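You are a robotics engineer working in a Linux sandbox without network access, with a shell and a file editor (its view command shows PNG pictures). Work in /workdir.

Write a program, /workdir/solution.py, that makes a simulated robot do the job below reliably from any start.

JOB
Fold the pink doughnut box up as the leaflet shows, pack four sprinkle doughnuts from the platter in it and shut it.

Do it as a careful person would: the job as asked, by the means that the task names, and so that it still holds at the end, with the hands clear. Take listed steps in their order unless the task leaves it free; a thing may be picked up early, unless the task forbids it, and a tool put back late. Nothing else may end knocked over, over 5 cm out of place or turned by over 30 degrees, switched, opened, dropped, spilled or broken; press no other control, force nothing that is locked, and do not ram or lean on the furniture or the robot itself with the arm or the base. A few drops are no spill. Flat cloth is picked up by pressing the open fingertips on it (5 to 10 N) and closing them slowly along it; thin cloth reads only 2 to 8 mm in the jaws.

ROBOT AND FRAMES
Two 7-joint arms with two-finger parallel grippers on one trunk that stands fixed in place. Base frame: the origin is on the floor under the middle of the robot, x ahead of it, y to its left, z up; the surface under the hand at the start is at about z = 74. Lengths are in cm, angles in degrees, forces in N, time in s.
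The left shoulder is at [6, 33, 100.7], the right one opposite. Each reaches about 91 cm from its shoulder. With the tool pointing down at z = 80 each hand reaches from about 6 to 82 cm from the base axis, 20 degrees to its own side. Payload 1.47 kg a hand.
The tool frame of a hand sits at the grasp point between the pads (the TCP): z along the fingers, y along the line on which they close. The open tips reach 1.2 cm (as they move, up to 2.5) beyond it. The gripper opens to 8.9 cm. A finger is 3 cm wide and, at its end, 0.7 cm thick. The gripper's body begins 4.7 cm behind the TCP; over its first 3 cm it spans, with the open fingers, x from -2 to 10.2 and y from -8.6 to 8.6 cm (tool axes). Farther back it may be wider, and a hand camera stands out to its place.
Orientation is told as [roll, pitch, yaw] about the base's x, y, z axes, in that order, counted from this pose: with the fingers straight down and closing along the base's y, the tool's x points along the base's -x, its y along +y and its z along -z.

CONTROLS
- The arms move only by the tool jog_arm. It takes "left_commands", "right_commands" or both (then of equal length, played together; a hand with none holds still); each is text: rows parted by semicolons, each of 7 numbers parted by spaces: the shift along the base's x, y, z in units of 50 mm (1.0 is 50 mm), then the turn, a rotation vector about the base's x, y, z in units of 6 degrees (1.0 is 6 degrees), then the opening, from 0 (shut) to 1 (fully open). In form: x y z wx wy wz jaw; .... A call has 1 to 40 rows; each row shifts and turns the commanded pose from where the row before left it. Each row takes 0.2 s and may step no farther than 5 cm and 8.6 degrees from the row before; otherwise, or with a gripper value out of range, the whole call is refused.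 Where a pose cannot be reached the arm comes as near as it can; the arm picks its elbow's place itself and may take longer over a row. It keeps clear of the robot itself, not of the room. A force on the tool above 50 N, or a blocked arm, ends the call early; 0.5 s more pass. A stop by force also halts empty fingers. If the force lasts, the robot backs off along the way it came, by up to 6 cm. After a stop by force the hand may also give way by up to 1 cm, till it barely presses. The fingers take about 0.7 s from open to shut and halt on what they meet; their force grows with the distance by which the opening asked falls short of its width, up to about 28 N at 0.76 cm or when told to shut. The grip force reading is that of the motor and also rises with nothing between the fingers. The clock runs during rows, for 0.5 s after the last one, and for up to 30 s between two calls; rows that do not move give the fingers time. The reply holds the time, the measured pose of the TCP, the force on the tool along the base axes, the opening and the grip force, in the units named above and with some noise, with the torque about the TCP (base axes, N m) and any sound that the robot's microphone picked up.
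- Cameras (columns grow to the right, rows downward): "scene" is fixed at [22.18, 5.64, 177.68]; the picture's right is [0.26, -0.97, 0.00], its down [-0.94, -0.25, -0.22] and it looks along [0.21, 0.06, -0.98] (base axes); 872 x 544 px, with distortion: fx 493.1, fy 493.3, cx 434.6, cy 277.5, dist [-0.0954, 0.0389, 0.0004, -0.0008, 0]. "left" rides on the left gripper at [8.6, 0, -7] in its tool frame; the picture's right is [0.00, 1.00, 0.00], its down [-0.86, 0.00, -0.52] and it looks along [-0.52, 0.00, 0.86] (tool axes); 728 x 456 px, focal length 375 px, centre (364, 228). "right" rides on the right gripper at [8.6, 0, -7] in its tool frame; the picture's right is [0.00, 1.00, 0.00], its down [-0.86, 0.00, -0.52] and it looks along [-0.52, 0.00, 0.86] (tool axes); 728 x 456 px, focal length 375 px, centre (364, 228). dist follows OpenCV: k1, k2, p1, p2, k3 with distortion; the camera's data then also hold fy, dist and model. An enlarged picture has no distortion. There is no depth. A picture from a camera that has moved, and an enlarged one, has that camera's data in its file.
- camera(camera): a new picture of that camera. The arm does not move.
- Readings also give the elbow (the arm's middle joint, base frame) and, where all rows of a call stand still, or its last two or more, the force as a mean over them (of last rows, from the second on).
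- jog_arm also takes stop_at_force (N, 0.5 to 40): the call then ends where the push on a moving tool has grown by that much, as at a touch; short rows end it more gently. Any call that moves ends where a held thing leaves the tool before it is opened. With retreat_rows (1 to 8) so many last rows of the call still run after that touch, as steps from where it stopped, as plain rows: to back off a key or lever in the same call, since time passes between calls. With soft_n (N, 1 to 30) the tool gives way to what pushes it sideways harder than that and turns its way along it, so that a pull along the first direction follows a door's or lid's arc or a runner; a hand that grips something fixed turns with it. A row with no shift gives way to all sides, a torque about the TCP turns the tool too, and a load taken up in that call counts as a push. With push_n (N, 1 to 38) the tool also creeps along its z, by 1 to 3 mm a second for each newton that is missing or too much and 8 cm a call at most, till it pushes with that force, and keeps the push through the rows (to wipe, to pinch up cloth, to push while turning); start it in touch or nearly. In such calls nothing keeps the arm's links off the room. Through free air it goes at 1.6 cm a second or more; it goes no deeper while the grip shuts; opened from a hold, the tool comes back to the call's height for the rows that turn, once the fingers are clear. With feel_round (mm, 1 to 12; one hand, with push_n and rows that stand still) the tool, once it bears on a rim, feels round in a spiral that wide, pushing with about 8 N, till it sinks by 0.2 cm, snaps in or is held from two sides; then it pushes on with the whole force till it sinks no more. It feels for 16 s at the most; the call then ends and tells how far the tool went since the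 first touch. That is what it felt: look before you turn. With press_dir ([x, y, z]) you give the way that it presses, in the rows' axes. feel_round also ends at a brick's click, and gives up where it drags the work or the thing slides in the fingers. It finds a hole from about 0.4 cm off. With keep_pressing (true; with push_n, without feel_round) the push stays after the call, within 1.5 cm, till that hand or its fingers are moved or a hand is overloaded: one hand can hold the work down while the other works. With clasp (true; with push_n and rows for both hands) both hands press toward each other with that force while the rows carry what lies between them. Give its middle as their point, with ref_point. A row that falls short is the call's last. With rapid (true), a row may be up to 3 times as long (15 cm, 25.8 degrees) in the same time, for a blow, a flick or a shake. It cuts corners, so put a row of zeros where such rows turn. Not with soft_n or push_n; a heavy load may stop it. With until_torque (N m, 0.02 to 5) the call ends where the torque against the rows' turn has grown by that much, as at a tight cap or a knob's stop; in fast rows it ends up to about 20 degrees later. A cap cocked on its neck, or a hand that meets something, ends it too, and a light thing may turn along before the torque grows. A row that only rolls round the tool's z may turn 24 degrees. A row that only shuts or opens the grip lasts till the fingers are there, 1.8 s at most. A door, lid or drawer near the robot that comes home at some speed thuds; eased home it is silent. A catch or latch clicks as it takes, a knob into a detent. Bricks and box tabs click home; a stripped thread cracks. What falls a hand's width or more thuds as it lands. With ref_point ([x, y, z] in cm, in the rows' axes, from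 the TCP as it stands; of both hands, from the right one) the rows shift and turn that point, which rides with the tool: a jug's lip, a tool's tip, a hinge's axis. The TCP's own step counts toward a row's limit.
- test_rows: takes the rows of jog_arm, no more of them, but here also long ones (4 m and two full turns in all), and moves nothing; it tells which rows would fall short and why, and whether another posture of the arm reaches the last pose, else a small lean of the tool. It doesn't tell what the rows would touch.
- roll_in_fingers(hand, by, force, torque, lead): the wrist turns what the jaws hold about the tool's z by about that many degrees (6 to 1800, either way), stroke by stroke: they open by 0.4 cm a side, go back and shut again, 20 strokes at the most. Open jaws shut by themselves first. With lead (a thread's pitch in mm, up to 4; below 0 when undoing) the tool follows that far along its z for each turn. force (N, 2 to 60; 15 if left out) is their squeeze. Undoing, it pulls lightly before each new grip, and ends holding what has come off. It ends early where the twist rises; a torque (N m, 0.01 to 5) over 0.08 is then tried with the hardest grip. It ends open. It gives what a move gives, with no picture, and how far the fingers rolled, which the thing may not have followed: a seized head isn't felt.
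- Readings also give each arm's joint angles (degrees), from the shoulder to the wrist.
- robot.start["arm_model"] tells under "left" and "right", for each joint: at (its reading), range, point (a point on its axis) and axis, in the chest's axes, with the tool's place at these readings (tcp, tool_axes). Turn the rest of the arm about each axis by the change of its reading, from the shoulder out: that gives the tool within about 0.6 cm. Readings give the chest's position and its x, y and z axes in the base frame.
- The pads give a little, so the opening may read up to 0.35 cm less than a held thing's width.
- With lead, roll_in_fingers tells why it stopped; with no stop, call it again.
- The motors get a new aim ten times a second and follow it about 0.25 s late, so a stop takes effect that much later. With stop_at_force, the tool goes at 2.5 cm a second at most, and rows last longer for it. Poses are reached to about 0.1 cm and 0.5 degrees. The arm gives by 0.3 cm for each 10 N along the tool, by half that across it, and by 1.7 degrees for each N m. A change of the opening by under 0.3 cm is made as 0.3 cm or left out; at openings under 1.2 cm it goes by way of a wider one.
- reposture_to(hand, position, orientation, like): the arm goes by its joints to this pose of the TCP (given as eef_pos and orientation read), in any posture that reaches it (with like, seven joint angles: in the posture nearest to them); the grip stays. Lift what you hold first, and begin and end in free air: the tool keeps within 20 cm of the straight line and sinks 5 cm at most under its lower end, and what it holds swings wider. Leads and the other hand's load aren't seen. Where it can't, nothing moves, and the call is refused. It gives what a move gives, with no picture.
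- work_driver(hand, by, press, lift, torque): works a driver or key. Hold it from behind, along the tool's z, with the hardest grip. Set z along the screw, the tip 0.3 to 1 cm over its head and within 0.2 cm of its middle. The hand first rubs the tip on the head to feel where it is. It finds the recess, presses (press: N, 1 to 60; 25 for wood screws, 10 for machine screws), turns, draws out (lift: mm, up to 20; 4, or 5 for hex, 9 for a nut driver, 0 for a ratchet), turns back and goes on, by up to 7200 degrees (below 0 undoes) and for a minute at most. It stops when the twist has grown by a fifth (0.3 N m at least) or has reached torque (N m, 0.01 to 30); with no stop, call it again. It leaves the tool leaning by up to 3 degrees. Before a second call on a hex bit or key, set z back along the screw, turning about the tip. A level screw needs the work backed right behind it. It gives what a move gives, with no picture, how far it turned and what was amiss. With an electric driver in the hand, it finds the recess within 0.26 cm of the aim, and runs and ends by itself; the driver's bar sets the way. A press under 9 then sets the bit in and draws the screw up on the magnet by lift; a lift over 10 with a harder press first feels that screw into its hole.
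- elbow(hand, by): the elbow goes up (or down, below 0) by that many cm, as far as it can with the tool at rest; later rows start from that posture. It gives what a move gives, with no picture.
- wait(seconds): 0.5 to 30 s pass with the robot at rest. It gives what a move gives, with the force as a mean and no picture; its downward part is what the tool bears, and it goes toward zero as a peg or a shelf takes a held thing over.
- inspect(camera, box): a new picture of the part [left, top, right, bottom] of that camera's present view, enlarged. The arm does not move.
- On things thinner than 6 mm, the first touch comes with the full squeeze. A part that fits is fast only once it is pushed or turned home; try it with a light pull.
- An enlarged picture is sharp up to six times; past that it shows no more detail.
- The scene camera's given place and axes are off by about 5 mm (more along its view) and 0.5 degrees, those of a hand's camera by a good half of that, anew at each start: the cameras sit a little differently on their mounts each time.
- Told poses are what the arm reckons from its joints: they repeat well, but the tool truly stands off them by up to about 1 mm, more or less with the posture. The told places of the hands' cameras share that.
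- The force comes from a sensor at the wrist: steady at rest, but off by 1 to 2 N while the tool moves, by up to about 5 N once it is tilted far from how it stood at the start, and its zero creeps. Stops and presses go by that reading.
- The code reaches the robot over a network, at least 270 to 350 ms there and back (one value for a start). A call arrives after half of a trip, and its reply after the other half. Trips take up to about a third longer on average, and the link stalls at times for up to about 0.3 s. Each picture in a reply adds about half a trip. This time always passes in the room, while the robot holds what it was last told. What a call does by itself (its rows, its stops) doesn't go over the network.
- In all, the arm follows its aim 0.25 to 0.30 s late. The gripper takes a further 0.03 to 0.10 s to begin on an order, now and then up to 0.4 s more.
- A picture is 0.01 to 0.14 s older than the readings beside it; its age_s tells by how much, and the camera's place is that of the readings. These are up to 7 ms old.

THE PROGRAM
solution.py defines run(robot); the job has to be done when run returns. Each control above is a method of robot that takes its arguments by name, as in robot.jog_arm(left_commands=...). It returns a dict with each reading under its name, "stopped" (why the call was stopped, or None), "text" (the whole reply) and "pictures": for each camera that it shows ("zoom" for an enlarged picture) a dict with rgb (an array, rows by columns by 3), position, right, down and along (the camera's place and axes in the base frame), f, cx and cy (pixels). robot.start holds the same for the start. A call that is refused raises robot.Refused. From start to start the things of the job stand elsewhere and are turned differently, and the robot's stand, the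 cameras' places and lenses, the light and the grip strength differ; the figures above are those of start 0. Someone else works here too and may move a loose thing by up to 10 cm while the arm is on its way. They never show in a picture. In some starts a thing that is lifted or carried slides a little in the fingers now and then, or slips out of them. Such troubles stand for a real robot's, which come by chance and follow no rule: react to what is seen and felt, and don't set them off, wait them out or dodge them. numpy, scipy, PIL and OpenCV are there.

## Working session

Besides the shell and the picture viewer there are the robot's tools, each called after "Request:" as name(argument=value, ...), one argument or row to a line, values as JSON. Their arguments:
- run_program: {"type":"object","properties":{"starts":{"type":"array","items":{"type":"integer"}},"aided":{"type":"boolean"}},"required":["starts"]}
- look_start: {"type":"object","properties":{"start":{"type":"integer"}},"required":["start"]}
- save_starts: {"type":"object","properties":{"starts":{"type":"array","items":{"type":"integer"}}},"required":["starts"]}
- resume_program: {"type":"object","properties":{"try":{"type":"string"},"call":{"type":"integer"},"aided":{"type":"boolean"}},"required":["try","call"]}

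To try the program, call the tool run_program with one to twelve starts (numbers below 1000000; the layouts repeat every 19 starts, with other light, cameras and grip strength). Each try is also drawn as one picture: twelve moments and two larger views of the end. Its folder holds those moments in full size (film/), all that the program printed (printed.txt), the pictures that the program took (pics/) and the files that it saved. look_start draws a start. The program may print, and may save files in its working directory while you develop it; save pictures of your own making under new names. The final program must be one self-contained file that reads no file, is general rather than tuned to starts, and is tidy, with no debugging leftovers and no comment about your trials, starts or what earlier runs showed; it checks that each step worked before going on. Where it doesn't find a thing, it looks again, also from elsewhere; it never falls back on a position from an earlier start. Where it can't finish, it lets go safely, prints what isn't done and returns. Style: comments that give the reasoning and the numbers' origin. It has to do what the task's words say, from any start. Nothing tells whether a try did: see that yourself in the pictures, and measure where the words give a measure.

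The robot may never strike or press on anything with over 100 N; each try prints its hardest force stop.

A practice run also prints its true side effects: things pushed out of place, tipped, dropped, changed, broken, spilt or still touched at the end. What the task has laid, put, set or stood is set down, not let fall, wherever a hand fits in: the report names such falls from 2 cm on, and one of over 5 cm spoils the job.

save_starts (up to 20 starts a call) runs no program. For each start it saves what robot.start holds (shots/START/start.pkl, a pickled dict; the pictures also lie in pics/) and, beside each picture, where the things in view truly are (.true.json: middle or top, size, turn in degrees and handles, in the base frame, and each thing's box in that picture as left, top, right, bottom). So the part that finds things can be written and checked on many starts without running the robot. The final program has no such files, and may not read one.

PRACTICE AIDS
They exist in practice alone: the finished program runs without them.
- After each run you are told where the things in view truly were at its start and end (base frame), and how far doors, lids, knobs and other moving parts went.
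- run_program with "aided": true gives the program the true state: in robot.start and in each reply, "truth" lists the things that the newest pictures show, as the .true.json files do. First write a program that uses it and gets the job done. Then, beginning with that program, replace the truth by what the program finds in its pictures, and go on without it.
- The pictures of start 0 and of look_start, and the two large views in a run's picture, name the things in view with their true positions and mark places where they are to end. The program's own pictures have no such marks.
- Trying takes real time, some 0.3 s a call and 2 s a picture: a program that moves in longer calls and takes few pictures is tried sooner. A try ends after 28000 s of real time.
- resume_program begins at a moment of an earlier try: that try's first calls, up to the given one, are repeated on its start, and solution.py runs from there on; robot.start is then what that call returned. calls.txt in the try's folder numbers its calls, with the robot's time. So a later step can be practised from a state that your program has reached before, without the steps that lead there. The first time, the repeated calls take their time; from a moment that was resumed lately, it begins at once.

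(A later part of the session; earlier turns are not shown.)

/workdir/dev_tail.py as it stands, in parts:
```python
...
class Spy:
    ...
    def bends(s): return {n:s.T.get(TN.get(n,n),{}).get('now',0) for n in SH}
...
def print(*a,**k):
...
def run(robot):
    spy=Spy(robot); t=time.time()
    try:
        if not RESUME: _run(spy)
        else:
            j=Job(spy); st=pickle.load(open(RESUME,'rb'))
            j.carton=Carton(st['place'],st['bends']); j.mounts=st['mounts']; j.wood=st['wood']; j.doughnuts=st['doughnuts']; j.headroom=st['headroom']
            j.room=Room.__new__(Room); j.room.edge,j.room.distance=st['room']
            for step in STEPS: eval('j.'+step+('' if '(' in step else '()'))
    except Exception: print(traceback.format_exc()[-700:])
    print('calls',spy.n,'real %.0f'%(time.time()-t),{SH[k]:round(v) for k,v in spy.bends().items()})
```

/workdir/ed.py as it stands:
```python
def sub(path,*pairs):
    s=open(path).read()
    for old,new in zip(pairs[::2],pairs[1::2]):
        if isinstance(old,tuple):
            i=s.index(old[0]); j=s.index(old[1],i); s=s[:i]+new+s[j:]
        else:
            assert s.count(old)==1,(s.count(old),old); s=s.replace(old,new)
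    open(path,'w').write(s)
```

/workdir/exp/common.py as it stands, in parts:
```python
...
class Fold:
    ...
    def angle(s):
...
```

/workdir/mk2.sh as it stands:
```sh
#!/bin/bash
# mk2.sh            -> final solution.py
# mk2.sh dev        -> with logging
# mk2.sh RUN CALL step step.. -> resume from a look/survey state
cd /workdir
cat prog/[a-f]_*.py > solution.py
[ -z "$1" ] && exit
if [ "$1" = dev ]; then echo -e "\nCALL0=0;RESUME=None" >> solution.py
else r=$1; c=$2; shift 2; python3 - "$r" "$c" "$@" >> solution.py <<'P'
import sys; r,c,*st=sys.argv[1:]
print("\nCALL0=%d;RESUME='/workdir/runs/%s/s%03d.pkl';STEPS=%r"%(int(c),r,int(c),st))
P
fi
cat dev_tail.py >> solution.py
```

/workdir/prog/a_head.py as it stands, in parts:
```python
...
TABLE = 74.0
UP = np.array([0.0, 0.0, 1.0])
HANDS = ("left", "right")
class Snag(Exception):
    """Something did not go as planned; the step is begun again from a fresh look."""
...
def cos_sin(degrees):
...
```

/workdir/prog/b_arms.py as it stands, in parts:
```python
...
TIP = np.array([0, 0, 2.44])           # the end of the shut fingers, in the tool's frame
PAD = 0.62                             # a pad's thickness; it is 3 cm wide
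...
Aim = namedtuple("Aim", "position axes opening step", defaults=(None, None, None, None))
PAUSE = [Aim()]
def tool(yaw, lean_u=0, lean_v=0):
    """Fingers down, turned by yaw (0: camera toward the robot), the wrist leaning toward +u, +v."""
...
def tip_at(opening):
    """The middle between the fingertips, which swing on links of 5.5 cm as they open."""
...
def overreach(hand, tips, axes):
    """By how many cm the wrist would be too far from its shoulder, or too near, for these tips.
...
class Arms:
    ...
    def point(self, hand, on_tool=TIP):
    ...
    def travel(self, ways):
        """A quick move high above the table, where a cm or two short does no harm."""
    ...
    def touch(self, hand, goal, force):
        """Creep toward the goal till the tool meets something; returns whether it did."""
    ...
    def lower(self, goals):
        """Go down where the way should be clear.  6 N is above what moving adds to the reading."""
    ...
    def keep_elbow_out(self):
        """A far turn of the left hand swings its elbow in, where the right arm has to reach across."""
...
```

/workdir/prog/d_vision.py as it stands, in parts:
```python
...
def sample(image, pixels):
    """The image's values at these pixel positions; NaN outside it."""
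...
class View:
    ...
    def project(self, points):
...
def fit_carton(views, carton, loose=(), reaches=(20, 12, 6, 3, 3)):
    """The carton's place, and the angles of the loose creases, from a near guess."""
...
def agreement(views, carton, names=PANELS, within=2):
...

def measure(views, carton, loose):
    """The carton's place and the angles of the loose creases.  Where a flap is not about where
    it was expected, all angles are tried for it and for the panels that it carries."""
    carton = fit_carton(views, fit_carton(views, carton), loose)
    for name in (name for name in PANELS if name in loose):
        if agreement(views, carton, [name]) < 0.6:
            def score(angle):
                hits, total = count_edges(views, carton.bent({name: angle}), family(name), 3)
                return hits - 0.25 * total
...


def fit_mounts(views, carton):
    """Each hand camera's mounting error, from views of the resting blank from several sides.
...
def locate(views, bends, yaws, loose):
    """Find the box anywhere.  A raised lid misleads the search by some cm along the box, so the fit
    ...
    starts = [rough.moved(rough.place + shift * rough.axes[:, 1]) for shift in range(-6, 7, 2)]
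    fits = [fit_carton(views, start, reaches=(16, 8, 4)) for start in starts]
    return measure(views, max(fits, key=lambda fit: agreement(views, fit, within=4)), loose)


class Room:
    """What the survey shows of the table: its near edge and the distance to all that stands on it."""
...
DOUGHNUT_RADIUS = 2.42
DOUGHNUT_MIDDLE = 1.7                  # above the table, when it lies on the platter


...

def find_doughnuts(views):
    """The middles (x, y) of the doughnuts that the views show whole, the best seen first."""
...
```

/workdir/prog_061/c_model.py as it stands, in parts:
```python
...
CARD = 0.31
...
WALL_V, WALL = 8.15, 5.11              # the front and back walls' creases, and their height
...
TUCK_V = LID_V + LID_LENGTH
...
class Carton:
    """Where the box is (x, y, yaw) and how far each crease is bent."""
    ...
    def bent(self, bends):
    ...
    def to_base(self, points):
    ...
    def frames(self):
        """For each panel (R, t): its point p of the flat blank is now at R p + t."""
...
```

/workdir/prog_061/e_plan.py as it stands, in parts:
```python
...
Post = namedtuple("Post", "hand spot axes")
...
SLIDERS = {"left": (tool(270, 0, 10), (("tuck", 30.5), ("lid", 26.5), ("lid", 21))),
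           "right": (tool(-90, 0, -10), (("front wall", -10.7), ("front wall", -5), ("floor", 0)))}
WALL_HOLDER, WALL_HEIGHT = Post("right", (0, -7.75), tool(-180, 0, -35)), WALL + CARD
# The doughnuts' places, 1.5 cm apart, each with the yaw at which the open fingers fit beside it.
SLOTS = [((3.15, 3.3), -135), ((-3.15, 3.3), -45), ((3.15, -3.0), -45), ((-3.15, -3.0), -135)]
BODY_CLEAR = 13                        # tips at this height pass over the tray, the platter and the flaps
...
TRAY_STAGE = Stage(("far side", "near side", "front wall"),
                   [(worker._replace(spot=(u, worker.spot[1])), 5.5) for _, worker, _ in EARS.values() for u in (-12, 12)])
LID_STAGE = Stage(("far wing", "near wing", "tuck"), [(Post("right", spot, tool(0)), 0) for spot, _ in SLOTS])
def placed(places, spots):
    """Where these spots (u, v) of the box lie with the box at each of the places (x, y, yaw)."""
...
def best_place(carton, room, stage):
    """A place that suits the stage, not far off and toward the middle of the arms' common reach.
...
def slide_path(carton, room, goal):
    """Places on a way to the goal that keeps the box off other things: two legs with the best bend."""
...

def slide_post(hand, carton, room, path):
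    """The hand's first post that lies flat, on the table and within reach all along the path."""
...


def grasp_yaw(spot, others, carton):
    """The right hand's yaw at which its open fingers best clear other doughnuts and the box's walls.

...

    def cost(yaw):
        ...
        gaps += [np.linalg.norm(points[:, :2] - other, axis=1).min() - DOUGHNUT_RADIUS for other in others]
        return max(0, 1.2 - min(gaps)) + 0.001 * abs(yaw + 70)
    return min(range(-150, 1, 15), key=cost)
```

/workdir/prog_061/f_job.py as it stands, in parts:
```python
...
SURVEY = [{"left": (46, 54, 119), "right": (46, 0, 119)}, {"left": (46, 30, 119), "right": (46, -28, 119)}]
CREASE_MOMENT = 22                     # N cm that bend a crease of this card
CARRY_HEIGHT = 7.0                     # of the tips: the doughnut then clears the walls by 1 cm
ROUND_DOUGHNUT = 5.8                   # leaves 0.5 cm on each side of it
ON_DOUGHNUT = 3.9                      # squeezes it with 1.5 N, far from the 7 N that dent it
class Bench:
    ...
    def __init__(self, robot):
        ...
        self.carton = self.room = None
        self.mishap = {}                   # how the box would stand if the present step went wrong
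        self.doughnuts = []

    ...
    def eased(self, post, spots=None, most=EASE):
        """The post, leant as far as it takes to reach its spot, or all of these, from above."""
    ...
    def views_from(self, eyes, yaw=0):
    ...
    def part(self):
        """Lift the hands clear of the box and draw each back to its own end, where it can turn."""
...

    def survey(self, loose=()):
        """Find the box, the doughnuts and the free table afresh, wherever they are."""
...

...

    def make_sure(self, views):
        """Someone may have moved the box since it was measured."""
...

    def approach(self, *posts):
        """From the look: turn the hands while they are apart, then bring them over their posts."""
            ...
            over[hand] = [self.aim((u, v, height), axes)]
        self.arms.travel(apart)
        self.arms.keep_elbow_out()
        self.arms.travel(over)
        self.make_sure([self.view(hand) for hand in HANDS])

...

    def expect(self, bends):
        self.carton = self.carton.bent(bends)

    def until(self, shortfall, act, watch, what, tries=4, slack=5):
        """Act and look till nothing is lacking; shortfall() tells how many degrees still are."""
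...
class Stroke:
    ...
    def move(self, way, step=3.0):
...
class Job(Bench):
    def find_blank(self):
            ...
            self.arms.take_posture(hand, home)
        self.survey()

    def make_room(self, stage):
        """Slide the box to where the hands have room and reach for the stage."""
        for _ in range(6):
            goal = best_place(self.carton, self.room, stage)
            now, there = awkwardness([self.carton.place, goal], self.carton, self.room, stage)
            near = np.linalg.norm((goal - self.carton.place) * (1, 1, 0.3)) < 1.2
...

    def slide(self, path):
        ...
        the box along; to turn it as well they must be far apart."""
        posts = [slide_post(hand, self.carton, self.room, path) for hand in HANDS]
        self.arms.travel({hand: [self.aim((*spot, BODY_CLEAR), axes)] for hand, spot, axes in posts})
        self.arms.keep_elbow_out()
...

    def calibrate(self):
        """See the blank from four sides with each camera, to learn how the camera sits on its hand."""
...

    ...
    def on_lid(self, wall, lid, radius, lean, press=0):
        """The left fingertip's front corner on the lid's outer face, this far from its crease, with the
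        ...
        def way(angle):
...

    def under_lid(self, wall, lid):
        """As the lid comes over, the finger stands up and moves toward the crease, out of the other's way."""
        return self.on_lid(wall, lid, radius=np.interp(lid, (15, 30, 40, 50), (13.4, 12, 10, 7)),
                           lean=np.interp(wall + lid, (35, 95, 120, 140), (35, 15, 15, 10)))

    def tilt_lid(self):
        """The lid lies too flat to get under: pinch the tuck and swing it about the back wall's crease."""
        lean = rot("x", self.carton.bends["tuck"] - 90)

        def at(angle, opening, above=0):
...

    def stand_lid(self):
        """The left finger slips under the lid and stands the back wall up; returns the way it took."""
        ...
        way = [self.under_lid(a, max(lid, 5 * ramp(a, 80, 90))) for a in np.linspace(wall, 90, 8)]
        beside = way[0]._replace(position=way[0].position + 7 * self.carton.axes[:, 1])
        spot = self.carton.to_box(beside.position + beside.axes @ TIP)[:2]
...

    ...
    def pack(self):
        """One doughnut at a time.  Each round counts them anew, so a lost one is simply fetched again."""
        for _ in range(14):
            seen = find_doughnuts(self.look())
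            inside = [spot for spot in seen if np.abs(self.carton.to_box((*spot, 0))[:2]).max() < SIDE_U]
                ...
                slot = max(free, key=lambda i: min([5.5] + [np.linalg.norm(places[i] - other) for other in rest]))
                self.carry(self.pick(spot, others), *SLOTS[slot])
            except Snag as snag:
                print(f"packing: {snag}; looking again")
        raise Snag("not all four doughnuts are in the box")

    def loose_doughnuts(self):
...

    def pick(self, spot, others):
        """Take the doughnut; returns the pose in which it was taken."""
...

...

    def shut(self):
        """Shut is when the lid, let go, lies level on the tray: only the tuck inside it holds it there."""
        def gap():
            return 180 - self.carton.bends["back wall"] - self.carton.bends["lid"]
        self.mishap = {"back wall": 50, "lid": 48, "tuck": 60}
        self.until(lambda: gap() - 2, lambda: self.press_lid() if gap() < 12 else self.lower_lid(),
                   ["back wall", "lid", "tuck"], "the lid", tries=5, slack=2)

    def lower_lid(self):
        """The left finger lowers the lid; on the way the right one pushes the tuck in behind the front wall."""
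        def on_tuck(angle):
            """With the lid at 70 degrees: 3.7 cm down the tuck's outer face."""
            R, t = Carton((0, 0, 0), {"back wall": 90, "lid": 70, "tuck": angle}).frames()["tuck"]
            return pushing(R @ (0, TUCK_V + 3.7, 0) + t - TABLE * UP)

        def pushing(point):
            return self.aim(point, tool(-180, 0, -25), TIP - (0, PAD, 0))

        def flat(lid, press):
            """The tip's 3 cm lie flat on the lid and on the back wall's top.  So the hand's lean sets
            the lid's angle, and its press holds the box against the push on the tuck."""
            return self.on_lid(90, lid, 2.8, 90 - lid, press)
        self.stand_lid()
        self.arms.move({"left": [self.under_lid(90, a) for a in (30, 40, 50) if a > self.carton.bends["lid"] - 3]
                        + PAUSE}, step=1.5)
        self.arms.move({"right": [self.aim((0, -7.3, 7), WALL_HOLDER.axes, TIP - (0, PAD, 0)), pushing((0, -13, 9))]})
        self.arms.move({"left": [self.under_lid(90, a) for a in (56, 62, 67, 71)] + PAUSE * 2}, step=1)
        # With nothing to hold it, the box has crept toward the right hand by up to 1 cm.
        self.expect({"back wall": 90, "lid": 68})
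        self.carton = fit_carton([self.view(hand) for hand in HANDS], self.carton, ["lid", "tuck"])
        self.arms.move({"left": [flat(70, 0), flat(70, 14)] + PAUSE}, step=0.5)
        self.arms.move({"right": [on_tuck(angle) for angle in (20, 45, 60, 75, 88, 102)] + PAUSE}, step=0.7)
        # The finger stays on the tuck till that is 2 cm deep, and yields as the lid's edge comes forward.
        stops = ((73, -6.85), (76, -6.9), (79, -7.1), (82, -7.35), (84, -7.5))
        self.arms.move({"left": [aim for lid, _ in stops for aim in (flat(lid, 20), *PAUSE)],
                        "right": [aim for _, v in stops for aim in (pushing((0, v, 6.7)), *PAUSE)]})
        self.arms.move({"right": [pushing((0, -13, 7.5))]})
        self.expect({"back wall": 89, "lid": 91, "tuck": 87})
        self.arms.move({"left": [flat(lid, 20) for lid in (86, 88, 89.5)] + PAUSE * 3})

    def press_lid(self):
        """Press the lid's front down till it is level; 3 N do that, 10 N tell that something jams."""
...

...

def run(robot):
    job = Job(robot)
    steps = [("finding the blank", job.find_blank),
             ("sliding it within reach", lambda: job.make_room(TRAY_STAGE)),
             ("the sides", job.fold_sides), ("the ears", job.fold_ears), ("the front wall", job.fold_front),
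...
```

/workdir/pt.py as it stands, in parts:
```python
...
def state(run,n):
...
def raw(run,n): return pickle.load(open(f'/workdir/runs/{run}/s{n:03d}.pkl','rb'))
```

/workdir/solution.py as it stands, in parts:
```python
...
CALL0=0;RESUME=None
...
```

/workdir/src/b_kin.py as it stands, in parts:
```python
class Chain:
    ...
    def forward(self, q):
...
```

```bash
cd /workdir && python3 - <<'E'
from ed import sub
P='prog/f_job.py'
s=open(P).read()
# move make_room and slide into Bench
i=s.index('    def make_room(self, stage):'); j=s.index('    def calibrate(self):')
block=s[i:j]; s=s[:i]+s[j:]
s=s.replace('    def expect(self, bends):',block+'    def expect(self, bends):')
open(P,'w').write(s)
sub(P,
'''        self.mishap = {}                   # how the box would stand if the present step went wrong
''','''        self.stage = TRAY_STAGE
        self.mishaps = []                  # how else the box may stand, should the present step go wrong
''',
('    def survey(self, loose=()):','    def make_sure('),
'''    def guesses(self):
        return [self.carton.bent(bends) for bends in ({}, *self.mishaps)]

    def survey(self, loose=()):
        """Find the box, the doughnuts and the free table afresh, wherever they are."""
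        self.part()
        for nearer in (0, 6, 3):
            views = [view for eyes in SURVEY for view in
                     self.views_from({hand: np.subtract(eye, (nearer, 0, 0)) for hand, eye in eyes.items()})]
            if self.carton and any(self.carton.bends.values()):
                yaws = self.carton.place[2] + np.arange(-40, 41, 4)
                carton = likeliest(views, [locate(views, guess.bends, yaws, loose) for guess in self.guesses()])
            else:
                carton = fit_mounts(views, locate(views, {}, range(-180, 180, 4), loose))[0]
            if agreement(views, carton, within=4) > 0.55:
                self.carton, self.room, self.doughnuts = carton, Room(views, carton), find_doughnuts(views)
                return
        raise Snag("the box is not to be seen")

    def look(self, loose=()):
        """Measure the box from above its lid and its tray; returns the two views.  A true fit finds
        nine edges in ten, one that is off by a panel's width fewer than half."""
        self.part()
        for _ in range(3):
            eyes = {hand: self.carton.to_base((0, v, max(28, self.headroom[hand] + 12)))
                    for hand, v in (("left", 20), ("right", -4))}
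            views = self.views_from(eyes, self.carton.place[2])
            carton = likeliest(views, [measure(views, guess, loose) for guess in self.guesses()])
            if agreement(views, carton) > 0.55:
                self.carton = carton
                return views
            self.survey(loose)
            self.make_room()
        raise Snag("the box does not look as it should")

''',
'''        self.arms.travel(apart)
        self.arms.keep_elbow_out()
        self.arms.travel(over)
''','''        for ways in (apart, over):
            self.arms.travel(ways)
            self.arms.keep_elbow_out()
''',
'def make_room(self, stage):','def make_room(self):',
'goal = best_place(self.carton, self.room, stage)','goal = best_place(self.carton, self.room, self.stage)',
'[self.carton.place, goal], self.carton, self.room, stage)','[self.carton.place, goal], self.carton, self.room, self.stage)',
'''        posts = [slide_post(hand, self.carton, self.room, path) for hand in HANDS]
''','''        posts = [post for hand in HANDS for post in slide_posts(hand, self.carton, self.room, path)[:1]]
        if not posts:
            raise Snag("the box is out of reach")
''',
'''                self.survey()
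                self.make_room(TRAY_STAGE)
''','''                self.survey()
                self.make_room()
''',
'''        self.survey()
        self.make_room(LID_STAGE)
''','''        self.stage = LID_STAGE
        self.survey()
        self.make_room()
''',
'lambda: job.make_room(TRAY_STAGE))','job.make_room)',
# lid
('    def under_lid(self, wall, lid):','    def tilt_lid('),
'''    def under_lid(self, wall, lid):
        """As the lid comes over, the finger stands up and moves toward the crease, out of the other's way.
        A lid that was bent before would fold before the wall rose, so it is pushed by the crease."""
        if self.carton.bends["lid"] > 30:
            return self.on_lid(wall, lid, radius=2.5, lean=np.interp(wall + lid, (145, 160), (35, 20)))
        return self.on_lid(wall, lid, radius=np.interp(lid, (15, 30, 40, 50), (13.4, 12, 10, 7)),
                           lean=np.interp(wall + lid, (35, 95, 120, 140), (35, 15, 15, 10)))

''',
'way[0].position + 7 * self.carton.axes[:, 1]','way[0].position + 8 * self.carton.axes[:, 1]',
('    def shut(self):','    def press_lid('),
'''    def shut(self):
        """Shut is when the lid, let go, lies level on the tray: only the tuck inside it holds it there."""
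        def gap():
            return 180 - self.carton.bends["back wall"] - self.carton.bends["lid"]

        def act():
            if gap() > 25:
                self.lower_lid()
                self.tuck_in()
            elif gap() > 10:               # the tuck's edge has caught on the front wall's top
                self.approach(Post("left", (0, 8), tool(270, 0, 20)), TUCK_PUSHER)
                self.arms.move({"left": [self.on_lid(90, 50, 2.5, 20)], "right": [self.pushing((0, -13, 9))]})
                self.tuck_in()
            else:
                self.press_lid()
        self.mishaps = [{"back wall": wall, "lid": lid, "tuck": 62} for wall, lid in ((20, 45), (50, 48), (85, 50))]
        self.until(lambda: gap() - 2, act, ["back wall", "lid", "tuck"], "the lid", tries=6, slack=2)

    def pushing(self, point):
        """The right fingertip's upper edge at this point."""
        return self.aim(point, TUCK_PUSHER.axes, TIP - (0, PAD, 0))

    def lower_lid(self):
        """The left finger lowers the lid till the tuck hangs just above the front wall."""
        self.stand_lid()
        self.arms.move({"left": [self.under_lid(90, a) for a in (30, 40, 50) if a > self.carton.bends["lid"] - 3]
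                        + PAUSE}, step=1.5)
        self.arms.move({"right": [self.pushing((0, -7.3, 7)), self.pushing((0, -13, 9))]})
        self.arms.move({"left": [self.under_lid(90, a) for a in (56, 62, 67, 71)] + PAUSE * 2}, step=1)
        # With nothing to hold it, the box has crept toward the right hand by up to 1 cm.
        self.expect({"back wall": 90, "lid": 68})
        self.carton = fit_carton([self.view(hand) for hand in HANDS], self.carton, ["lid", "tuck"])

    def tuck_in(self):
        """The right finger pushes the tuck in behind the front wall while the left one shuts the lid."""
        def on_tuck(angle):
            """With the lid at 70 degrees: 3.7 cm down the tuck's outer face."""
            R, t = Carton((0, 0, 0), {"back wall": 90, "lid": 70, "tuck": angle}).frames()["tuck"]
            return self.pushing(R @ (0, TUCK_V + 3.7, 0) + t - TABLE * UP)

        def flat(lid, press, inward=0.6):
            """The tip's 3 cm lie flat on the lid and on the back wall's top, so the hand's lean sets the
            lid's angle.  Pressing, and drawn inward, it keeps the push on the tuck from tipping the box."""
            aim = self.on_lid(90, lid, 2.5, 90 - lid, press)
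            return aim._replace(position=aim.position - inward * self.carton.axes[:, 1])
        self.arms.move({"left": [flat(70, 0, 0), flat(70, 14, 0), flat(70, 17)] + PAUSE}, step=0.5)
        self.arms.move({"right": [on_tuck(angle) for angle in (20, 45, 60, 75, 88, 100, 110)] + PAUSE}, step=0.7)
        # The finger stays on the tuck till that is 2 cm deep, and yields as the lid's edge comes forward.
        stops = ((73, -6.4), (76, -6.6), (79, -6.95), (82, -7.25), (84, -7.4))
        self.arms.move({"left": [aim for lid, _ in stops for aim in (flat(lid, 20), *PAUSE)],
                        "right": [aim for _, v in stops for aim in (self.pushing((0, v, 6.7)), *PAUSE)]})
        self.arms.move({"right": [self.pushing((0, -13, 7.5))]})
        self.expect({"back wall": 89, "lid": 91, "tuck": 87})
        self.arms.move({"left": [flat(lid, 20) for lid in (86, 88, 89.5)] + PAUSE * 3})

''',
# packing
('    def pick(self, spot, others):','    def shut('),
'''    def pick(self, spot, others, liking):
        """Take the doughnut; returns the pose in which it was taken."""
        def over(height, opening):
            return Aim(np.r_[spot, TABLE + height] - axes @ tip_at(opening), axes, opening)
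        for _ in range(4):                 # look once more from just above: it may have been moved
            axes = tool(grasp_yaw(spot, [other for other in others if np.linalg.norm(other - spot) > 3], self.carton, liking))
            self.arms.move({"right": [over(12, ROUND_DOUGHNUT), over(CARRY_HEIGHT, ROUND_DOUGHNUT)] + PAUSE * 2})
            view, aimed = self.view("right"), spot
            others = find_doughnuts([view])
            if not others:
                raise Snag("the doughnut is gone")
            spot = min(others, key=lambda spot: np.linalg.norm(spot - aimed))
            if np.linalg.norm(spot - aimed) < 1:
                break
        else:
            raise Snag("the doughnut does not stay in place")
        height = ground_under(view, spot) + GRIP_HEIGHT
        self.arms.move({"right": [over(CARRY_HEIGHT, ROUND_DOUGHNUT)]})
        self.arms.lower({"right": over(3.6, ROUND_DOUGHNUT)})
        if self.arms.touch("right", over(height, ROUND_DOUGHNUT), 2):
            height = self.arms.point("right", tip_at(ROUND_DOUGHNUT))[2] - TABLE + 0.3
        self.arms.move({"right": [over(height, w) for w in (ROUND_DOUGHNUT, 5.2, 4.6, ON_DOUGHNUT)] + PAUSE * 3})
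        if self.arms.reply["right_gripper_width"] > ON_DOUGHNUT + 0.25:
            self.let_go()
            raise Snag("a finger has caught on something")
        return over(height, ON_DOUGHNUT)

    def carry(self, taken, slot, yaw):
        """Carry the doughnut low over the wall and set it down in its place; or back where it was."""
        tip = tip_at(ON_DOUGHNUT)
        lifted = taken._replace(position=np.r_[taken.position[:2], TABLE + CARRY_HEIGHT + tip[2]])
        goal = self.aim((*slot, CARD + GRIP_HEIGHT - 0.25), tool(yaw), tip)
        try:
            self.arms.move({"right": [lifted._replace(step=1), self.aim((*slot, CARRY_HEIGHT), tool(yaw), tip)]
                            + PAUSE * 2}, step=1.5)
            self.make_sure([self.view(hand) for hand in HANDS])
        except Slip:
            raise
        except Snag:
            self.arms.move({"right": [lifted]}, step=1.5)
            goal = taken
        self.arms.touch("right", goal, 3)
        self.let_go()

    def let_go(self):
        position, axes = self.arms.aim["right"]
        opened = Aim(position + axes @ (tip_at(ON_DOUGHNUT) - tip_at(ROUND_DOUGHNUT)), axes, ROUND_DOUGHNUT)
        self.arms.move({"right": [opened] + PAUSE * 4 + [Aim(opened.position + 3 * UP, step=0.7)]})

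''',
'''        for _ in range(14):
            seen = find_doughnuts(self.look())''','''        liking = -70
        for _ in range(14):
            seen = find_doughnuts(self.look())''',
'self.carry(self.pick(spot, others), *SLOTS[slot])','self.carry(self.pick(spot, others, liking), *SLOTS[slot])',
'''                print(f"packing: {snag}; looking again")
''','''                print(f"packing: {snag}; looking again")
                liking = -((50 - liking) % 150)        # try it from another side
''',
'''CARRY_HEIGHT = 7.0                     # of the tips: the doughnut then clears the walls by 1 cm
''','''# The tips' height above a doughnut's foot: 0.4 cm below its widest, yet off the platter's slope, on
# which an open finger would curl up.
GRIP_HEIGHT = 0.75
CARRY_HEIGHT = 7.2                     # of the tips: the doughnut then clears the walls by 1 cm
''')
sub('prog/d_vision.py',
'''def measure(views, carton, loose):''','''def likeliest(views, cartons):
    return max(cartons, key=lambda carton: agreement(views, carton, within=3))


def measure(views, carton, loose):''',
'''    fits = [fit_carton(views, start, reaches=(16, 8, 4)) for start in starts]
    return measure(views, max(fits, key=lambda fit: agreement(views, fit, within=4)), loose)
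''','''    return measure(views, likeliest(views, [fit_carton(views, start, reaches=(16, 8, 4)) for start in starts]), loose)
''',
'''def find_doughnuts(views):''','''def ground_under(view, spot):
    """The height of what the doughnut lies on, told by the colour round it: card, platter or table."""
    ring = np.r_[spot, TABLE] + (DOUGHNUT_RADIUS + 0.8) * np.transpose([*cos_sin(np.arange(0, 360, 10)), np.zeros(36)])
    pink, yellow = (sample(image, view.project(ring)) for image in (view.pink, view.yellow))
    return CARD if (pink > 0.5).sum() > (pink < 0.5).sum() else 0 if (yellow > 0.6).sum() > 2 * (yellow < 0.6).sum() else PLATTER_FLOOR


def find_doughnuts(views):''',
'''DOUGHNUT_MIDDLE = 1.7                  # above the table, when it lies on the platter
''','''PLATTER_FLOOR = 0.6
DOUGHNUT_MIDDLE = PLATTER_FLOOR + 1.1
''')
sub('prog/e_plan.py',
('def slide_post(','def grasp_yaw'),
'''def slide_posts(hand, carton, room, path):
    """Those of the hand's posts that lie flat, on the table and within reach all along the path."""
    (upright, choices), posts = SLIDERS[hand], []
    for panel, v in choices:
        track = placed([carton.place, *path], [(0, v)])[:, 0]
        tips = np.vstack([track, track[0] + BODY_CLEAR * UP])
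        axes = eased(hand, tips, upright, 26)
        flat = carton.frames()[panel][0][2, 2] > cos_sin(5)[0]
        if flat and track[:, 0].min() > room.edge + 2 and overreach(hand, tips, axes).max() < 0.5:
            posts.append(Post(hand, (0, v), carton.axes.T @ axes))
    return posts


''',
'def grasp_yaw(spot, others, carton):','def grasp_yaw(spot, others, carton, liking):',
'abs(yaw + 70)','abs(yaw - liking)',
'''WALL_HOLDER, WALL_HEIGHT = Post("right", (0, -7.75), tool(-180, 0, -35)), WALL + CARD
''','''WALL_HOLDER, WALL_HEIGHT = Post("right", (0, -7.75), tool(-180, 0, -35)), WALL + CARD
TUCK_PUSHER = Post("right", (0, -13), tool(-180, 0, -42))      # leant so far that only its tip meets the tuck
''')
E
cat > t_ground.py <<'E'
exec(open('pt.py').read())
import re
for d in sorted(glob.glob('runs/058_*')+glob.glob('runs/061_*')):
    run=d[5:]; out=[]; st=None
    for l in open(d+'/log.txt'):
        m=re.match(r'== (\d+) ',l)
        if m: st=raw(run,int(m[1]))
        m=re.match(r'(\d+) view<pick',l)
        if m:
            v=views(run,[int(m[1])],st)[0]; sp=find_doughnuts([v]); tip=v.eye+v.axes@np.array([0,0,14.])
            spot=min(sp,key=lambda s:np.linalg.norm(s-tip[:2]-0))
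            ring = np.r_[spot, TABLE] + 3.22 * np.transpose([*cos_sin(np.arange(0, 360, 10)), np.zeros(36)])
            y=sample(v.yellow,v.project(ring)); out.append('%.1f(%d/%d)'%(ground_under(v,spot),(y>.6).sum(),(y<.6).sum()))
    print(run,*out)
E
python3 t_ground.py
cat > t_slide.py <<'E'
exec(open('pt.py').read())
for d in sorted(glob.glob('runs/05[78]_*')+glob.glob('runs/061_*')):
    run=d[5:]; c,room=state(run,9); goal=best_place(c,room,TRAY_STAGE)
    lag=(goal-c.place)*(0.1,0.1,0.15)+(0,0,np.clip(goal[2]-c.place[2],-2,2)); path=slide_path(c,room,goal+lag)
    print(run,c.place,goal,[[p.spot[1] for p in slide_posts(h,c,room,path)] for h in HANDS])
E
python3 t_slide.py
```

```text
058_start0 0.6(12/24) 0.6(12/24) 0.6(13/23) 0.6(12/24)
058_start1 0.6(13/23) 0.6(13/23) 0.6(14/22) 0.6(13/23)
058_start10 0.6(12/24) 0.6(13/23) 0.6(13/23) 0.6(12/24)
058_start11 0.6(12/24) 0.6(12/24) 0.6(12/24) 0.6(13/23)
058_start13 0.6(11/25) 0.6(12/24) 0.6(13/23) 0.6(13/23)
058_start15 0.6(11/25) 0.6(11/25) 0.6(12/24) 0.6(12/24)
058_start21 0.6(13/23) 0.6(14/22) 0.6(14/22) 0.6(13/23)
058_start6
061_start13 0.6(12/24) 0.6(11/25) 0.6(12/24) 0.6(13/23)
061_start22 0.6(12/24) 0.6(13/23) 0.6(13/23) 0.6(16/20) 0.3(21/15)
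061_start24 0.6(12/24) 0.6(14/22) 0.6(14/22) 0.6(13/23)
061_start26 0.6(12/24) 0.6(13/23) 0.6(12/24) 0.6(12/24)
061_start28 0.6(12/24) 0.6(12/24) 0.6(14/22) 0.6(12/24)
061_start33 0.6(12/24) 0.6(13/23) 0.6(12/24) 0.6(12/24)
061_start35 0.6(12/24) 0.6(12/24) 0.6(13/23) 0.6(12/24)
061_start36 0.6(13/23) 0.6(14/22) 0.6(13/23) 0.6(12/24)
061_start37 0.6(12/24) 0.6(13/23) 0.6(12/24) 0.6(12/24)
061_start6
057_start12 [56.6 23.7 64.4] [48. 19.  0.] [[26.5, 21], [-10.7, -5, 0]]
057_start2 [ 37.   15.9 -30.2] [43. 17.  0.] [[30.5, 26.5, 21], [-10.7, -5, 0]]
057_start4 [66.5 22.7 -7.9] [56. 18.  0.] [[30.5, 26.5, 21], [-10.7, -5, 0]]
057_start8 [ 43.3  29.7 -21.2] [45. 30. -8.] [[30.5, 26.5, 21], [-10.7, -5, 0]]
058_start0 [50.4 16.   2.3] [50. 20.  4.] [[30.5, 26.5, 21], [-10.7, -5, 0]]
058_start1 [45.8 20.7 28.4] [47. 19.  0.] [[26.5, 21], [-10.7, -5, 0]]
058_start10 [58.6  4.8 36.9] [49. 13.  0.] [[30.5, 26.5, 21], [-10.7, -5, 0]]
058_start11 [ 32.7  15.5 -14.8] [45. 17.  0.] [[30.5, 26.5, 21], [-10.7, -5, 0]]
058_start13 [ 35.9  18.4 -31.8] [44. 18.  0.] [[30.5, 26.5, 21], [-10.7, -5, 0]]
058_start15 [51.2 18.3 39.6] [51. 19.  0.] [[21], [-10.7, -5, 0]]
058_start21 [ 37.1  16.  -30.1] [43. 10.  0.] [[30.5, 26.5, 21], [-10.7, -5, 0]]
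058_start6 [49.7 26.7  3.6] [48. 23.  0.] [[30.5, 26.5, 21], [-10.7, -5, 0]]
061_start13 [ 35.9  18.5 -31.9] [45. 17.  0.] [[30.5, 26.5, 21], [-10.7, -5, 0]]
061_start22 [44.2 15.9  9. ] [45. 16.  0.] [[30.5, 26.5, 21], [-10.7, -5, 0]]
061_start24 [45.  11.5 22.8] [46. 14.  0.] [[30.5, 26.5, 21], [-10.7, -5, 0]]
061_start26 [45.6 14.4 17. ] [46. 15.  0.] [[30.5, 26.5, 21], [-10.7, -5, 0]]
061_start28 [ 50.6  27.3 -21.9] [48. 22.  0.] [[30.5, 26.5, 21], [-10.7, -5, 0]]
061_start33 [ 34.2  10.2 -21.8] [45. 18.  0.] [[30.5, 26.5, 21], [-10.7, -5, 0]]
061_start35 [ 45.9  18.1 -14.6] [42. 14. -8.] [[30.5, 26.5, 21], [-10.7, -5, 0]]
061_start36 [37.2 24.5 -7.9] [45. 23.  0.] [[30.5, 26.5, 21], [-10.7, -5, 0]]
061_start37 [38.  15.4  8. ] [45. 16.  0.] [[30.5, 26.5, 21], [-10.7, -5, 0]]
061_start6 [49.7 26.7  3.6] [48. 23.  0.] [[30.5, 26.5, 21], [-10.7, -5, 0]]
```

```bash
cd /workdir && python3 - <<'E'
from ed import sub
sub('prog/d_vision.py',
('    return CARD if (pink > 0.5).sum()','\n\n\ndef find_doughnuts'),
'''    counts = [(np.abs(yellow - 1) < 0.3).sum(), (pink > 0.5).sum(), ((yellow < 0.6) & (pink < 0.5)).sum()]
    return (0, CARD, PLATTER_FLOOR)[np.argmax(counts)]''',
'told by the colour round it: card, platter or table.','told by the colour round it: table, card or platter.')
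E
python3 t_ground.py | sed -E 's/\([0-9/]+\)//g' | tr '\n' ';'
sed -i "s/j.room=Room.__new__/j.stage=LID_STAGE if CALL0>200 else TRAY_STAGE; j.room=Room.__new__/" dev_tail.py
./mk2.sh 061_start28 367 shut; python3 -m pyflakes solution.py 2>&1 | head
```

```text
058_start0 0.6 0.6 0.6 0.6;058_start1 0.6 0.6 0.6 0.6;058_start10 0.6 0.6 0.6 0.6;058_start11 0.6 0.6 0.6 0.6;058_start13 0.6 0.6 0.6 0.6;058_start15 0.6 0.6 0.6 0.6;058_start21 0.6 0.6 0.6 0.6;058_start6;061_start13 0.6 0.6 0.6 0.6;061_start22 0.6 0.6 0.6 0.6 0.3;061_start24 0.6 0.6 0.6 0.6;061_start26 0.6 0.6 0.6 0.6;061_start28 0.6 0.6 0.6 0.6;061_start33 0.6 0.6 0.6 0.6;061_start35 0.6 0.6 0.6 0.6;061_start36 0.6 0.6 0.6 0.6;061_start37 0.6 0.6 0.6 0.6;061_start6;
python3.13: No module named pyflakes
```

Request:
resume_program(
  try="061_start28",
  call=367,
  aided=true,
)

```text
start 28: the program ran to its end; ended at 980 s after 23 calls; force stops 0; side effects: none; picture: runs/062_start28/film.png
truly, at the start (base frame, cm): pink doughnut box middle [50.6, 27.2, 74.1], turned -22.0 degrees; sprinkle doughnut middle [53.6, -11.8, 75.7], turned -99.0 degrees; pink doughnut box inside top [50.6, 27.4, 74.3], turned -22.0 degrees; sprinkle doughnut middle [48.6, -17.7, 75.7], turned -169.0 degrees; sprinkle doughnut middle [59.6, -16.6, 75.7], turned 121.0 degrees; sprinkle doughnut middle [54.6, -22.7, 75.7], turned 51.0 degrees; pink doughnut box right side middle [60.0, 23.4, 74.1], turned to -0.0 degrees (shut 90.0, open 0.0); pink doughnut box right front ear middle [56.0, 13.4, 74.1], turned to -0.0 degrees (shut 90.0, open 0.0); pink doughnut box front wall middle [46.6, 17.2, 74.1], turned to -0.0 degrees (shut 90.0, open 0.0); pink doughnut box wall top middle [45.5,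 14.6, 74.1], turned to -0.0 degrees (shut 90.0, open 0.0); pink doughnut box inner wall middle [44.4, 11.9, 74.1], turned to 0.0 degrees (shut 90.0, open 0.0); leaflet middle [78.9, 22.1, 87.3], turned -104.0 degrees; pink doughnut box right back ear middle [64.0, 33.3, 74.1], turned to 0.0 degrees (shut 90.0, open 0.0); pink doughnut box back wall middle [54.6, 37.2, 74.1], turned to -0.0 degrees (shut 90.0, open 0.0); pink doughnut box left side middle [41.1, 31.0, 74.1], turned to -0.0 degrees (shut 90.0, open 0.0); pink doughnut box left front ear middle [37.1, 21.0, 74.1], turned to -0.0 degrees (shut 90.0, open 0.0)
truly, at the end (base frame, cm): pink doughnut box middle [45.9, 15.6, 74.2], turned -1.0 degrees; pink doughnut box wall top middle [45.8, 7.8, 79.2], turned to 92.1 degrees (shut 90.0, open 0.0); pink doughnut box lid flap middle [45.8, 8.6, 77.8], turned to 88.9 degrees (shut 90.0, open 0.0); pink doughnut box lid middle [45.9, 16.4, 79.6], turned to 90.4 degrees (shut 90.0, open 0.0); pink doughnut box front wall middle [45.8, 7.5, 76.7], turned to 89.4 degrees (shut 90.0, open 0.0); pink doughnut box inner wall middle [45.8, 8.2, 76.7], turned to 87.1 degrees (shut 90.0, open 0.0); pink doughnut box right lid wing middle [53.1, 15.8, 77.6], turned to 91.7 degrees (shut 90.0, open 0.0); pink doughnut box left lid wing middle [38.8, 16.1, 77.6], turned to 92.0 degrees (shut 90.0, open 0.0); pink doughnut box right side middle [53.6, 15.5, 76.7], turned to 90.0 degrees (shut 90.0, open 0.0); pink doughnut box left side middle [38.3, 15.8, 76.7], turned to 90.0 degrees (shut 90.0, open 0.0); pink doughnut box back wall middle [46.1, 23.9, 76.7], turned to 87.3 degrees (shut 90.0, open 0.0); platter middle [54.0, -17.2, 74.9], turned 51.0 degrees; leaflet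 middle [78.9, 22.1, 87.3], turned -104.0 degrees
truly, parts that move: pink doughnut box right side turns from 90 (shut) to 0 (open) degrees: -0 at the start, -0 to 161.6 on the way, 90 at the end; pink doughnut box right front ear turns from 90 (shut) to 0 (open) degrees: -0 at the start, -78.9 to 90.1 on the way, 89.6 at the end; pink doughnut box front wall turns from 90 (shut) to 0 (open) degrees: -0 at the start, -0.1 to 90.5 on the way, 89.4 at the end; pink doughnut box wall top turns from 90 (shut) to 0 (open) degrees: -0 at the start, -0 to 98.2 on the way, 92.1 at the end; pink doughnut box inner wall turns from 90 (shut) to 0 (open) degrees: 0 at the start, 0 to 109.1 on the way, 87.1 at the end; pink doughnut box right back ear turns from 90 (shut) to 0 (open) degrees: 0 at the start, -78.9 to 90.1 on the way, 90 at the end; pink doughnut box back wall turns from 90 (shut) to 0 (open) degrees: -0 at the start, -0.3 to 90.5 on the way, 87.3 at the end; pink doughnut box left side turns from 90 (shut) to 0 (open) degrees: -0 at the start, -0 to 161.2 on the way, 90 at the end
calls 390 real 147 {'NS': 90, 'FS': 90, 'NFE': 90, 'FFE': 90, 'NBE': 90, 'FBE': 90, 'NW': 92, 'FWi': 92, 'TU': 89, 'FW': 89, 'WT': 92, 'IW': 87, 'BW': 90, 'LID': 90}
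```

```bash
cd /workdir && ./lg 062_start28 374 391; tail -2 runs/062_start28/log.txt | cut -c1-150
```

```text
374 lower l[ 0.1 33.8 7.6] F[ 0 -1 1] (rF[ 1 1 10])  
375 stand_lid l[ 0.1 6.3 17.9] F[0 0 1] (rF[ 0 0 11]) FW90 LID14 box(46.0, 16.4, -1.0, 1) 
376 lower_lid> l[0 4.4 9.9] F[-1 1 8] (rF[ 1 1 10]) TU63 FW89 BW90 LID47 box(46.0, 16.4, -1.0, 0) 
377 lower_lid> r[ -0.1 -13.5  8.6] F[0 0 0] NBE90 FBE90 TU58 LID46 box(46.0, 15.9, -1.0, 0) 
378 lower_lid> l[0 3 7.4] F[0 0 1] FW90 LID69 box(46.0, 15.7, -1.0, 0) 
381 tuck_in> l[0.1 6.8 5.8] F[ 3 0 19] LID70 
382 tuck_in> (lF[ 2 1 19]) r[0 -6.9 6.3] F[0 -2 1] TU107 LID71 
383 tuck_in> l[0.1 6.7 5.5] F[ 1 3 19] r[-0.1 -8  6.3] F[0 0 0] TU95 FW89 LID84 
384 tuck_in> (lF[ 3 2 18]) r[ -0.1 -13.6  7 ] F[0 0 0]  
385 tuck_in> l[0.1 6.7 5.3] F[ 2 2 17] TU90 LID90 
386 rise l[0  6.7 24 ] F[ 0 -1 0] r[ -0.1 -13.5 12.9] F[0 0 0] TU89 
387 travel l[ 0.1 22 24 ] F[ 0 -1 0]  
388 travel l[ 0 22.5 23.4] F[ 0 -1 1] r[ 0 -6.5 15.4] F[0 0 0]  

== 390 look [46.1 15.6 -0.9] err[0.2 0.  0.1] BW 88/90 LID 91/90 TU 87/89 ag0.94
!! calls 390 real 147 {'NS': 90, 'FS': 90, 'NFE': 90, 'FFE': 90, 'NBE': 90, 'FBE': 90, 'NW': 92, 'FWi': 92, 'TU': 89, 'FW': 89, 'WT': 92, 'IW': 87, 'B
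```

```bash
cd /workdir && python3 - <<'E'
from ed import sub
sub('prog/f_job.py',
'''        self.expect({"back wall": 89, "lid": 91, "tuck": 87})
        self.arms.move({"left": [flat(lid, 20) for lid in (86, 88, 89.5)] + PAUSE * 3})
''','''        # Two degrees past level, since the back wall springs out by as much when it is let go.
        self.expect({"back wall": 88, "lid": 92, "tuck": 87})
        self.arms.move({"left": [flat(lid, 20) for lid in (86, 89, 92)] + PAUSE * 3})
''',
'for a in (30, 40, 50) if a >','for a in (30, 40, 46) if a >',
'for a in (56, 62, 67, 71)]','for a in (51, 56, 62, 67, 71)]')
sub('dev_tail.py','''def run(robot):
    spy=Spy''','''def run(robot):
    global CALL0,RESUME,STEPS
    if 'TABLE_R' in globals(): _,CALL0,RESUME,STEPS=min(TABLE_R,key=lambda e:abs(e[0]-robot.start['clock']))
    spy=Spy''')
E
cat > mk3.sh <<'E'
#!/bin/bash
# mk3.sh RUN:CALL:step+step ...  -> one build for several resumes (picked by the clock)
cd /workdir; cat prog/[a-f]_*.py > solution.py
python3 - "$@" >> solution.py <<'P'
import sys
T=[]
for a in sys.argv[1:]:
    r,c,st=a.split(':',2); t=float([l for l in open(f'runs/{r}/calls.txt') if l.split()[0]==c][0].split()[1])
    T.append((t,int(c),'/workdir/runs/%s/s%03d.pkl'%(r,int(c)),st.split('+')))
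print('\nCALL0=0;RESUME=None;TABLE_R=%r'%T)
P
cat dev_tail.py >> solution.py; grep TABLE_R= solution.py
E
chmod +x mk3.sh
./mk3.sh 061_start28:390:shut 061_start28:402:shut 061_start6:123:fold_front 061_start22:314:pack
```

```text
CALL0=0;RESUME=None;TABLE_R=[(979.6, 390, '/workdir/runs/061_start28/s390.pkl', ['shut']), (1011.7, 402, '/workdir/runs/061_start28/s402.pkl', ['shut']), (308.3, 123, '/workdir/runs/061_start6/s123.pkl', ['fold_front']), (794.9, 314, '/workdir/runs/061_start22/s314.pkl', ['pack'])]
```

Request:
resume_program(
  try="061_start28",
  call=390,
  aided=true,
)

```text
start 28: the program ran to its end; ended at 1016 s after 15 calls; force stops 0; side effects: none; picture: runs/063_start28/film.png
truly, at the start (base frame, cm): pink doughnut box middle [50.6, 27.2, 74.1], turned -22.0 degrees; sprinkle doughnut middle [53.6, -11.8, 75.7], turned -99.0 degrees; pink doughnut box inside top [50.6, 27.4, 74.3], turned -22.0 degrees; sprinkle doughnut middle [48.6, -17.7, 75.7], turned -169.0 degrees; sprinkle doughnut middle [59.6, -16.6, 75.7], turned 121.0 degrees; sprinkle doughnut middle [54.6, -22.7, 75.7], turned 51.0 degrees; pink doughnut box right side middle [60.0, 23.4, 74.1], turned to -0.0 degrees (shut 90.0, open 0.0); pink doughnut box right front ear middle [56.0, 13.4, 74.1], turned to -0.0 degrees (shut 90.0, open 0.0); pink doughnut box front wall middle [46.6, 17.2, 74.1], turned to -0.0 degrees (shut 90.0, open 0.0); pink doughnut box wall top middle [45.5, 14.6, 74.1], turned to -0.0 degrees (shut 90.0, open 0.0); pink doughnut box inner wall middle [44.4, 11.9, 74.1], turned to 0.0 degrees (shut 90.0, open 0.0); leaflet middle [78.9, 22.1, 87.3], turned -104.0 degrees; pink doughnut box right back ear middle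 [64.0, 33.3, 74.1], turned to 0.0 degrees (shut 90.0, open 0.0); pink doughnut box back wall middle [54.6, 37.2, 74.1], turned to -0.0 degrees (shut 90.0, open 0.0); pink doughnut box left side middle [41.1, 31.0, 74.1], turned to -0.0 degrees (shut 90.0, open 0.0); pink doughnut box left front ear middle [37.1, 21.0, 74.1], turned to -0.0 degrees (shut 90.0, open 0.0)
truly, at the end (base frame, cm): pink doughnut box middle [46.0, 15.9, 74.2], turned -1.0 degrees; pink doughnut box wall top middle [45.9, 8.0, 79.2], turned to 92.0 degrees (shut 90.0, open 0.0); pink doughnut box lid flap middle [45.9, 8.9, 77.1], turned to 86.9 degrees (shut 90.0, open 0.0); pink doughnut box front wall middle [45.9, 7.7, 76.7], turned to 89.4 degrees (shut 90.0, open 0.0); pink doughnut box inner wall middle [45.9, 8.4, 76.7], turned to 87.2 degrees (shut 90.0, open 0.0); pink doughnut box lid middle [46.0, 16.6, 79.2], turned to 92.8 degrees (shut 90.0, open 0.0); pink doughnut box right lid wing middle [53.2, 16.1, 77.2], turned to 91.0 degrees (shut 90.0, open 0.0); pink doughnut box left lid wing middle [38.9, 16.4, 77.2], turned to 91.3 degrees (shut 90.0, open 0.0); pink doughnut box right side middle [53.7, 15.7, 76.7], turned to 90.0 degrees (shut 90.0, open 0.0); pink doughnut box left side middle [38.4, 16.0, 76.7], turned to 90.0 degrees (shut 90.0, open 0.0); pink doughnut box back wall middle [46.2, 24.1, 76.7], turned to 87.5 degrees (shut 90.0, open 0.0); pink doughnut box left back ear middle [41.4, 23.8, 76.7], turned to 89.5 degrees (shut 90.0, open 0.0); platter middle [54.0, -17.2, 74.9], turned 51.0 degrees; leaflet middle [78.9, 22.1, 87.3], turned -104.0 degrees
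truly, parts that move: pink doughnut box right side turns from 90 (shut) to 0 (open) degrees: -0 at the start, -0 to 90 on the way, 90 at the end; pink doughnut box right front ear turns from 90 (shut) to 0 (open) degrees: -0 at the start, -0 to -0 on the way, -0 at the end; pink doughnut box front wall turns from 90 (shut) to 0 (open) degrees: -0 at the start, -0 to 89.5 on the way, 89.4 at the end; pink doughnut box wall top turns from 90 (shut) to 0 (open) degrees: -0 at the start, -0 to 92 on the way, 92 at the end; pink doughnut box inner wall turns from 90 (shut) to 0 (open) degrees: 0 at the start, 0 to 87.2 on the way, 87.2 at the end; pink doughnut box right back ear turns from 90 (shut) to 0 (open) degrees: 0 at the start, 0 to 90.1 on the way, 89.5 at the end; pink doughnut box back wall turns from 90 (shut) to 0 (open) degrees: -0 at the start, -0 to 90.5 on the way, 87.5 at the end; pink doughnut box left side turns from 90 (shut) to 0 (open) degrees: -0 at the start, -0 to 90 on the way, 90 at the end
calls 405 real 69 {'NS': 90, 'FS': 90, 'NFE': 0, 'FFE': 0, 'NBE': 90, 'FBE': 90, 'NW': 91, 'FWi': 91, 'TU': 87, 'FW': 89, 'WT': 92, 'IW': 87, 'BW': 88, 'LID': 93}
```

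Request:
resume_program(
  try="061_start28",
  call=402,
  aided=true,
)

```text
start 28: the program ran to its end; ended at 1073 s after 24 calls; force stops 0; side effects: none; picture: runs/064_start28/film.png
truly, at the start (base frame, cm): pink doughnut box middle [50.6, 27.2, 74.1], turned -22.0 degrees; sprinkle doughnut middle [53.6, -11.8, 75.7], turned -99.0 degrees; pink doughnut box inside top [50.6, 27.4, 74.3], turned -22.0 degrees; sprinkle doughnut middle [48.6, -17.7, 75.7], turned -169.0 degrees; sprinkle doughnut middle [59.6, -16.6, 75.7], turned 121.0 degrees; sprinkle doughnut middle [54.6, -22.7, 75.7], turned 51.0 degrees; pink doughnut box right side middle [60.0, 23.4, 74.1], turned to -0.0 degrees (shut 90.0, open 0.0); pink doughnut box right front ear middle [56.0, 13.4, 74.1], turned to -0.0 degrees (shut 90.0, open 0.0); pink doughnut box front wall middle [46.6, 17.2, 74.1], turned to -0.0 degrees (shut 90.0, open 0.0); pink doughnut box wall top middle [45.5, 14.6, 74.1], turned to -0.0 degrees (shut 90.0, open 0.0); pink doughnut box inner wall middle [44.4, 11.9, 74.1], turned to 0.0 degrees (shut 90.0, open 0.0); leaflet middle [78.9, 22.1, 87.3], turned -104.0 degrees; pink doughnut box right back ear middle [64.0, 33.3, 74.1], turned to 0.0 degrees (shut 90.0, open 0.0); pink doughnut box back wall middle [54.6, 37.2, 74.1], turned to -0.0 degrees (shut 90.0, open 0.0); pink doughnut box left side middle [41.1, 31.0, 74.1], turned to -0.0 degrees (shut 90.0, open 0.0); pink doughnut box left front ear middle [37.1, 21.0, 74.1], turned to -0.0 degrees (shut 90.0, open 0.0)
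truly, at the end (base frame, cm): pink doughnut box wall top middle [45.6, 7.9, 79.2], turned to 92.0 degrees (shut 90.0, open 0.0); pink doughnut box lid flap middle [45.6, 8.7, 77.3], turned to 87.8 degrees (shut 90.0, open 0.0); pink doughnut box lid middle [45.8, 16.5, 79.3], turned to 91.8 degrees (shut 90.0, open 0.0); pink doughnut box inner wall middle [45.6, 8.3, 76.7], turned to 87.2 degrees (shut 90.0, open 0.0); pink doughnut box front wall middle [45.6, 7.6, 76.7], turned to 89.4 degrees (shut 90.0, open 0.0); pink doughnut box right lid wing middle [53.0, 15.9, 77.4], turned to 89.5 degrees (shut 90.0, open 0.0); pink doughnut box left lid wing middle [38.6, 16.3, 77.4], turned to 89.6 degrees (shut 90.0, open 0.0); pink doughnut box right side middle [53.5, 15.6, 76.7], turned to 90.0 degrees (shut 90.0, open 0.0); pink doughnut box left side middle [38.2, 16.0, 76.7], turned to 90.0 degrees (shut 90.0, open 0.0); pink doughnut box back wall middle [46.0, 24.0, 76.7], turned to 87.5 degrees (shut 90.0, open 0.0); pink doughnut box left back ear middle [41.2, 23.7, 76.7], turned to 89.5 degrees (shut 90.0, open 0.0); platter middle [54.0, -17.2, 74.9], turned 51.0 degrees; leaflet middle [78.9, 22.1, 87.3], turned -104.0 degrees
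truly, parts that move: pink doughnut box right side turns from 90 (shut) to 0 (open) degrees: -0 at the start, -0 to 90 on the way, 90 at the end; pink doughnut box right front ear turns from 90 (shut) to 0 (open) degrees: -0 at the start, -0 to 89.6 on the way, 89.6 at the end; pink doughnut box front wall turns from 90 (shut) to 0 (open) degrees: -0 at the start, -0 to 89.5 on the way, 89.4 at the end; pink doughnut box wall top turns from 90 (shut) to 0 (open) degrees: -0 at the start, -0 to 92 on the way, 92 at the end; pink doughnut box inner wall turns from 90 (shut) to 0 (open) degrees: 0 at the start, 0 to 87.3 on the way, 87.2 at the end; pink doughnut box right back ear turns from 90 (shut) to 0 (open) degrees: 0 at the start, 0 to 90.5 on the way, 89.5 at the end; pink doughnut box back wall turns from 90 (shut) to 0 (open) degrees: -0 at the start, -0 to 90.6 on the way, 87.5 at the end; pink doughnut box left side turns from 90 (shut) to 0 (open) degrees: -0 at the start, -0 to 90 on the way, 90 at the end
calls 426 real 134 {'NS': 90, 'FS': 90, 'NFE': 0, 'FFE': 90, 'NBE': 90, 'FBE': 90, 'NW': 90, 'FWi': 90, 'TU': 88, 'FW': 89, 'WT': 92, 'IW': 87, 'BW': 88, 'LID': 92}
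```

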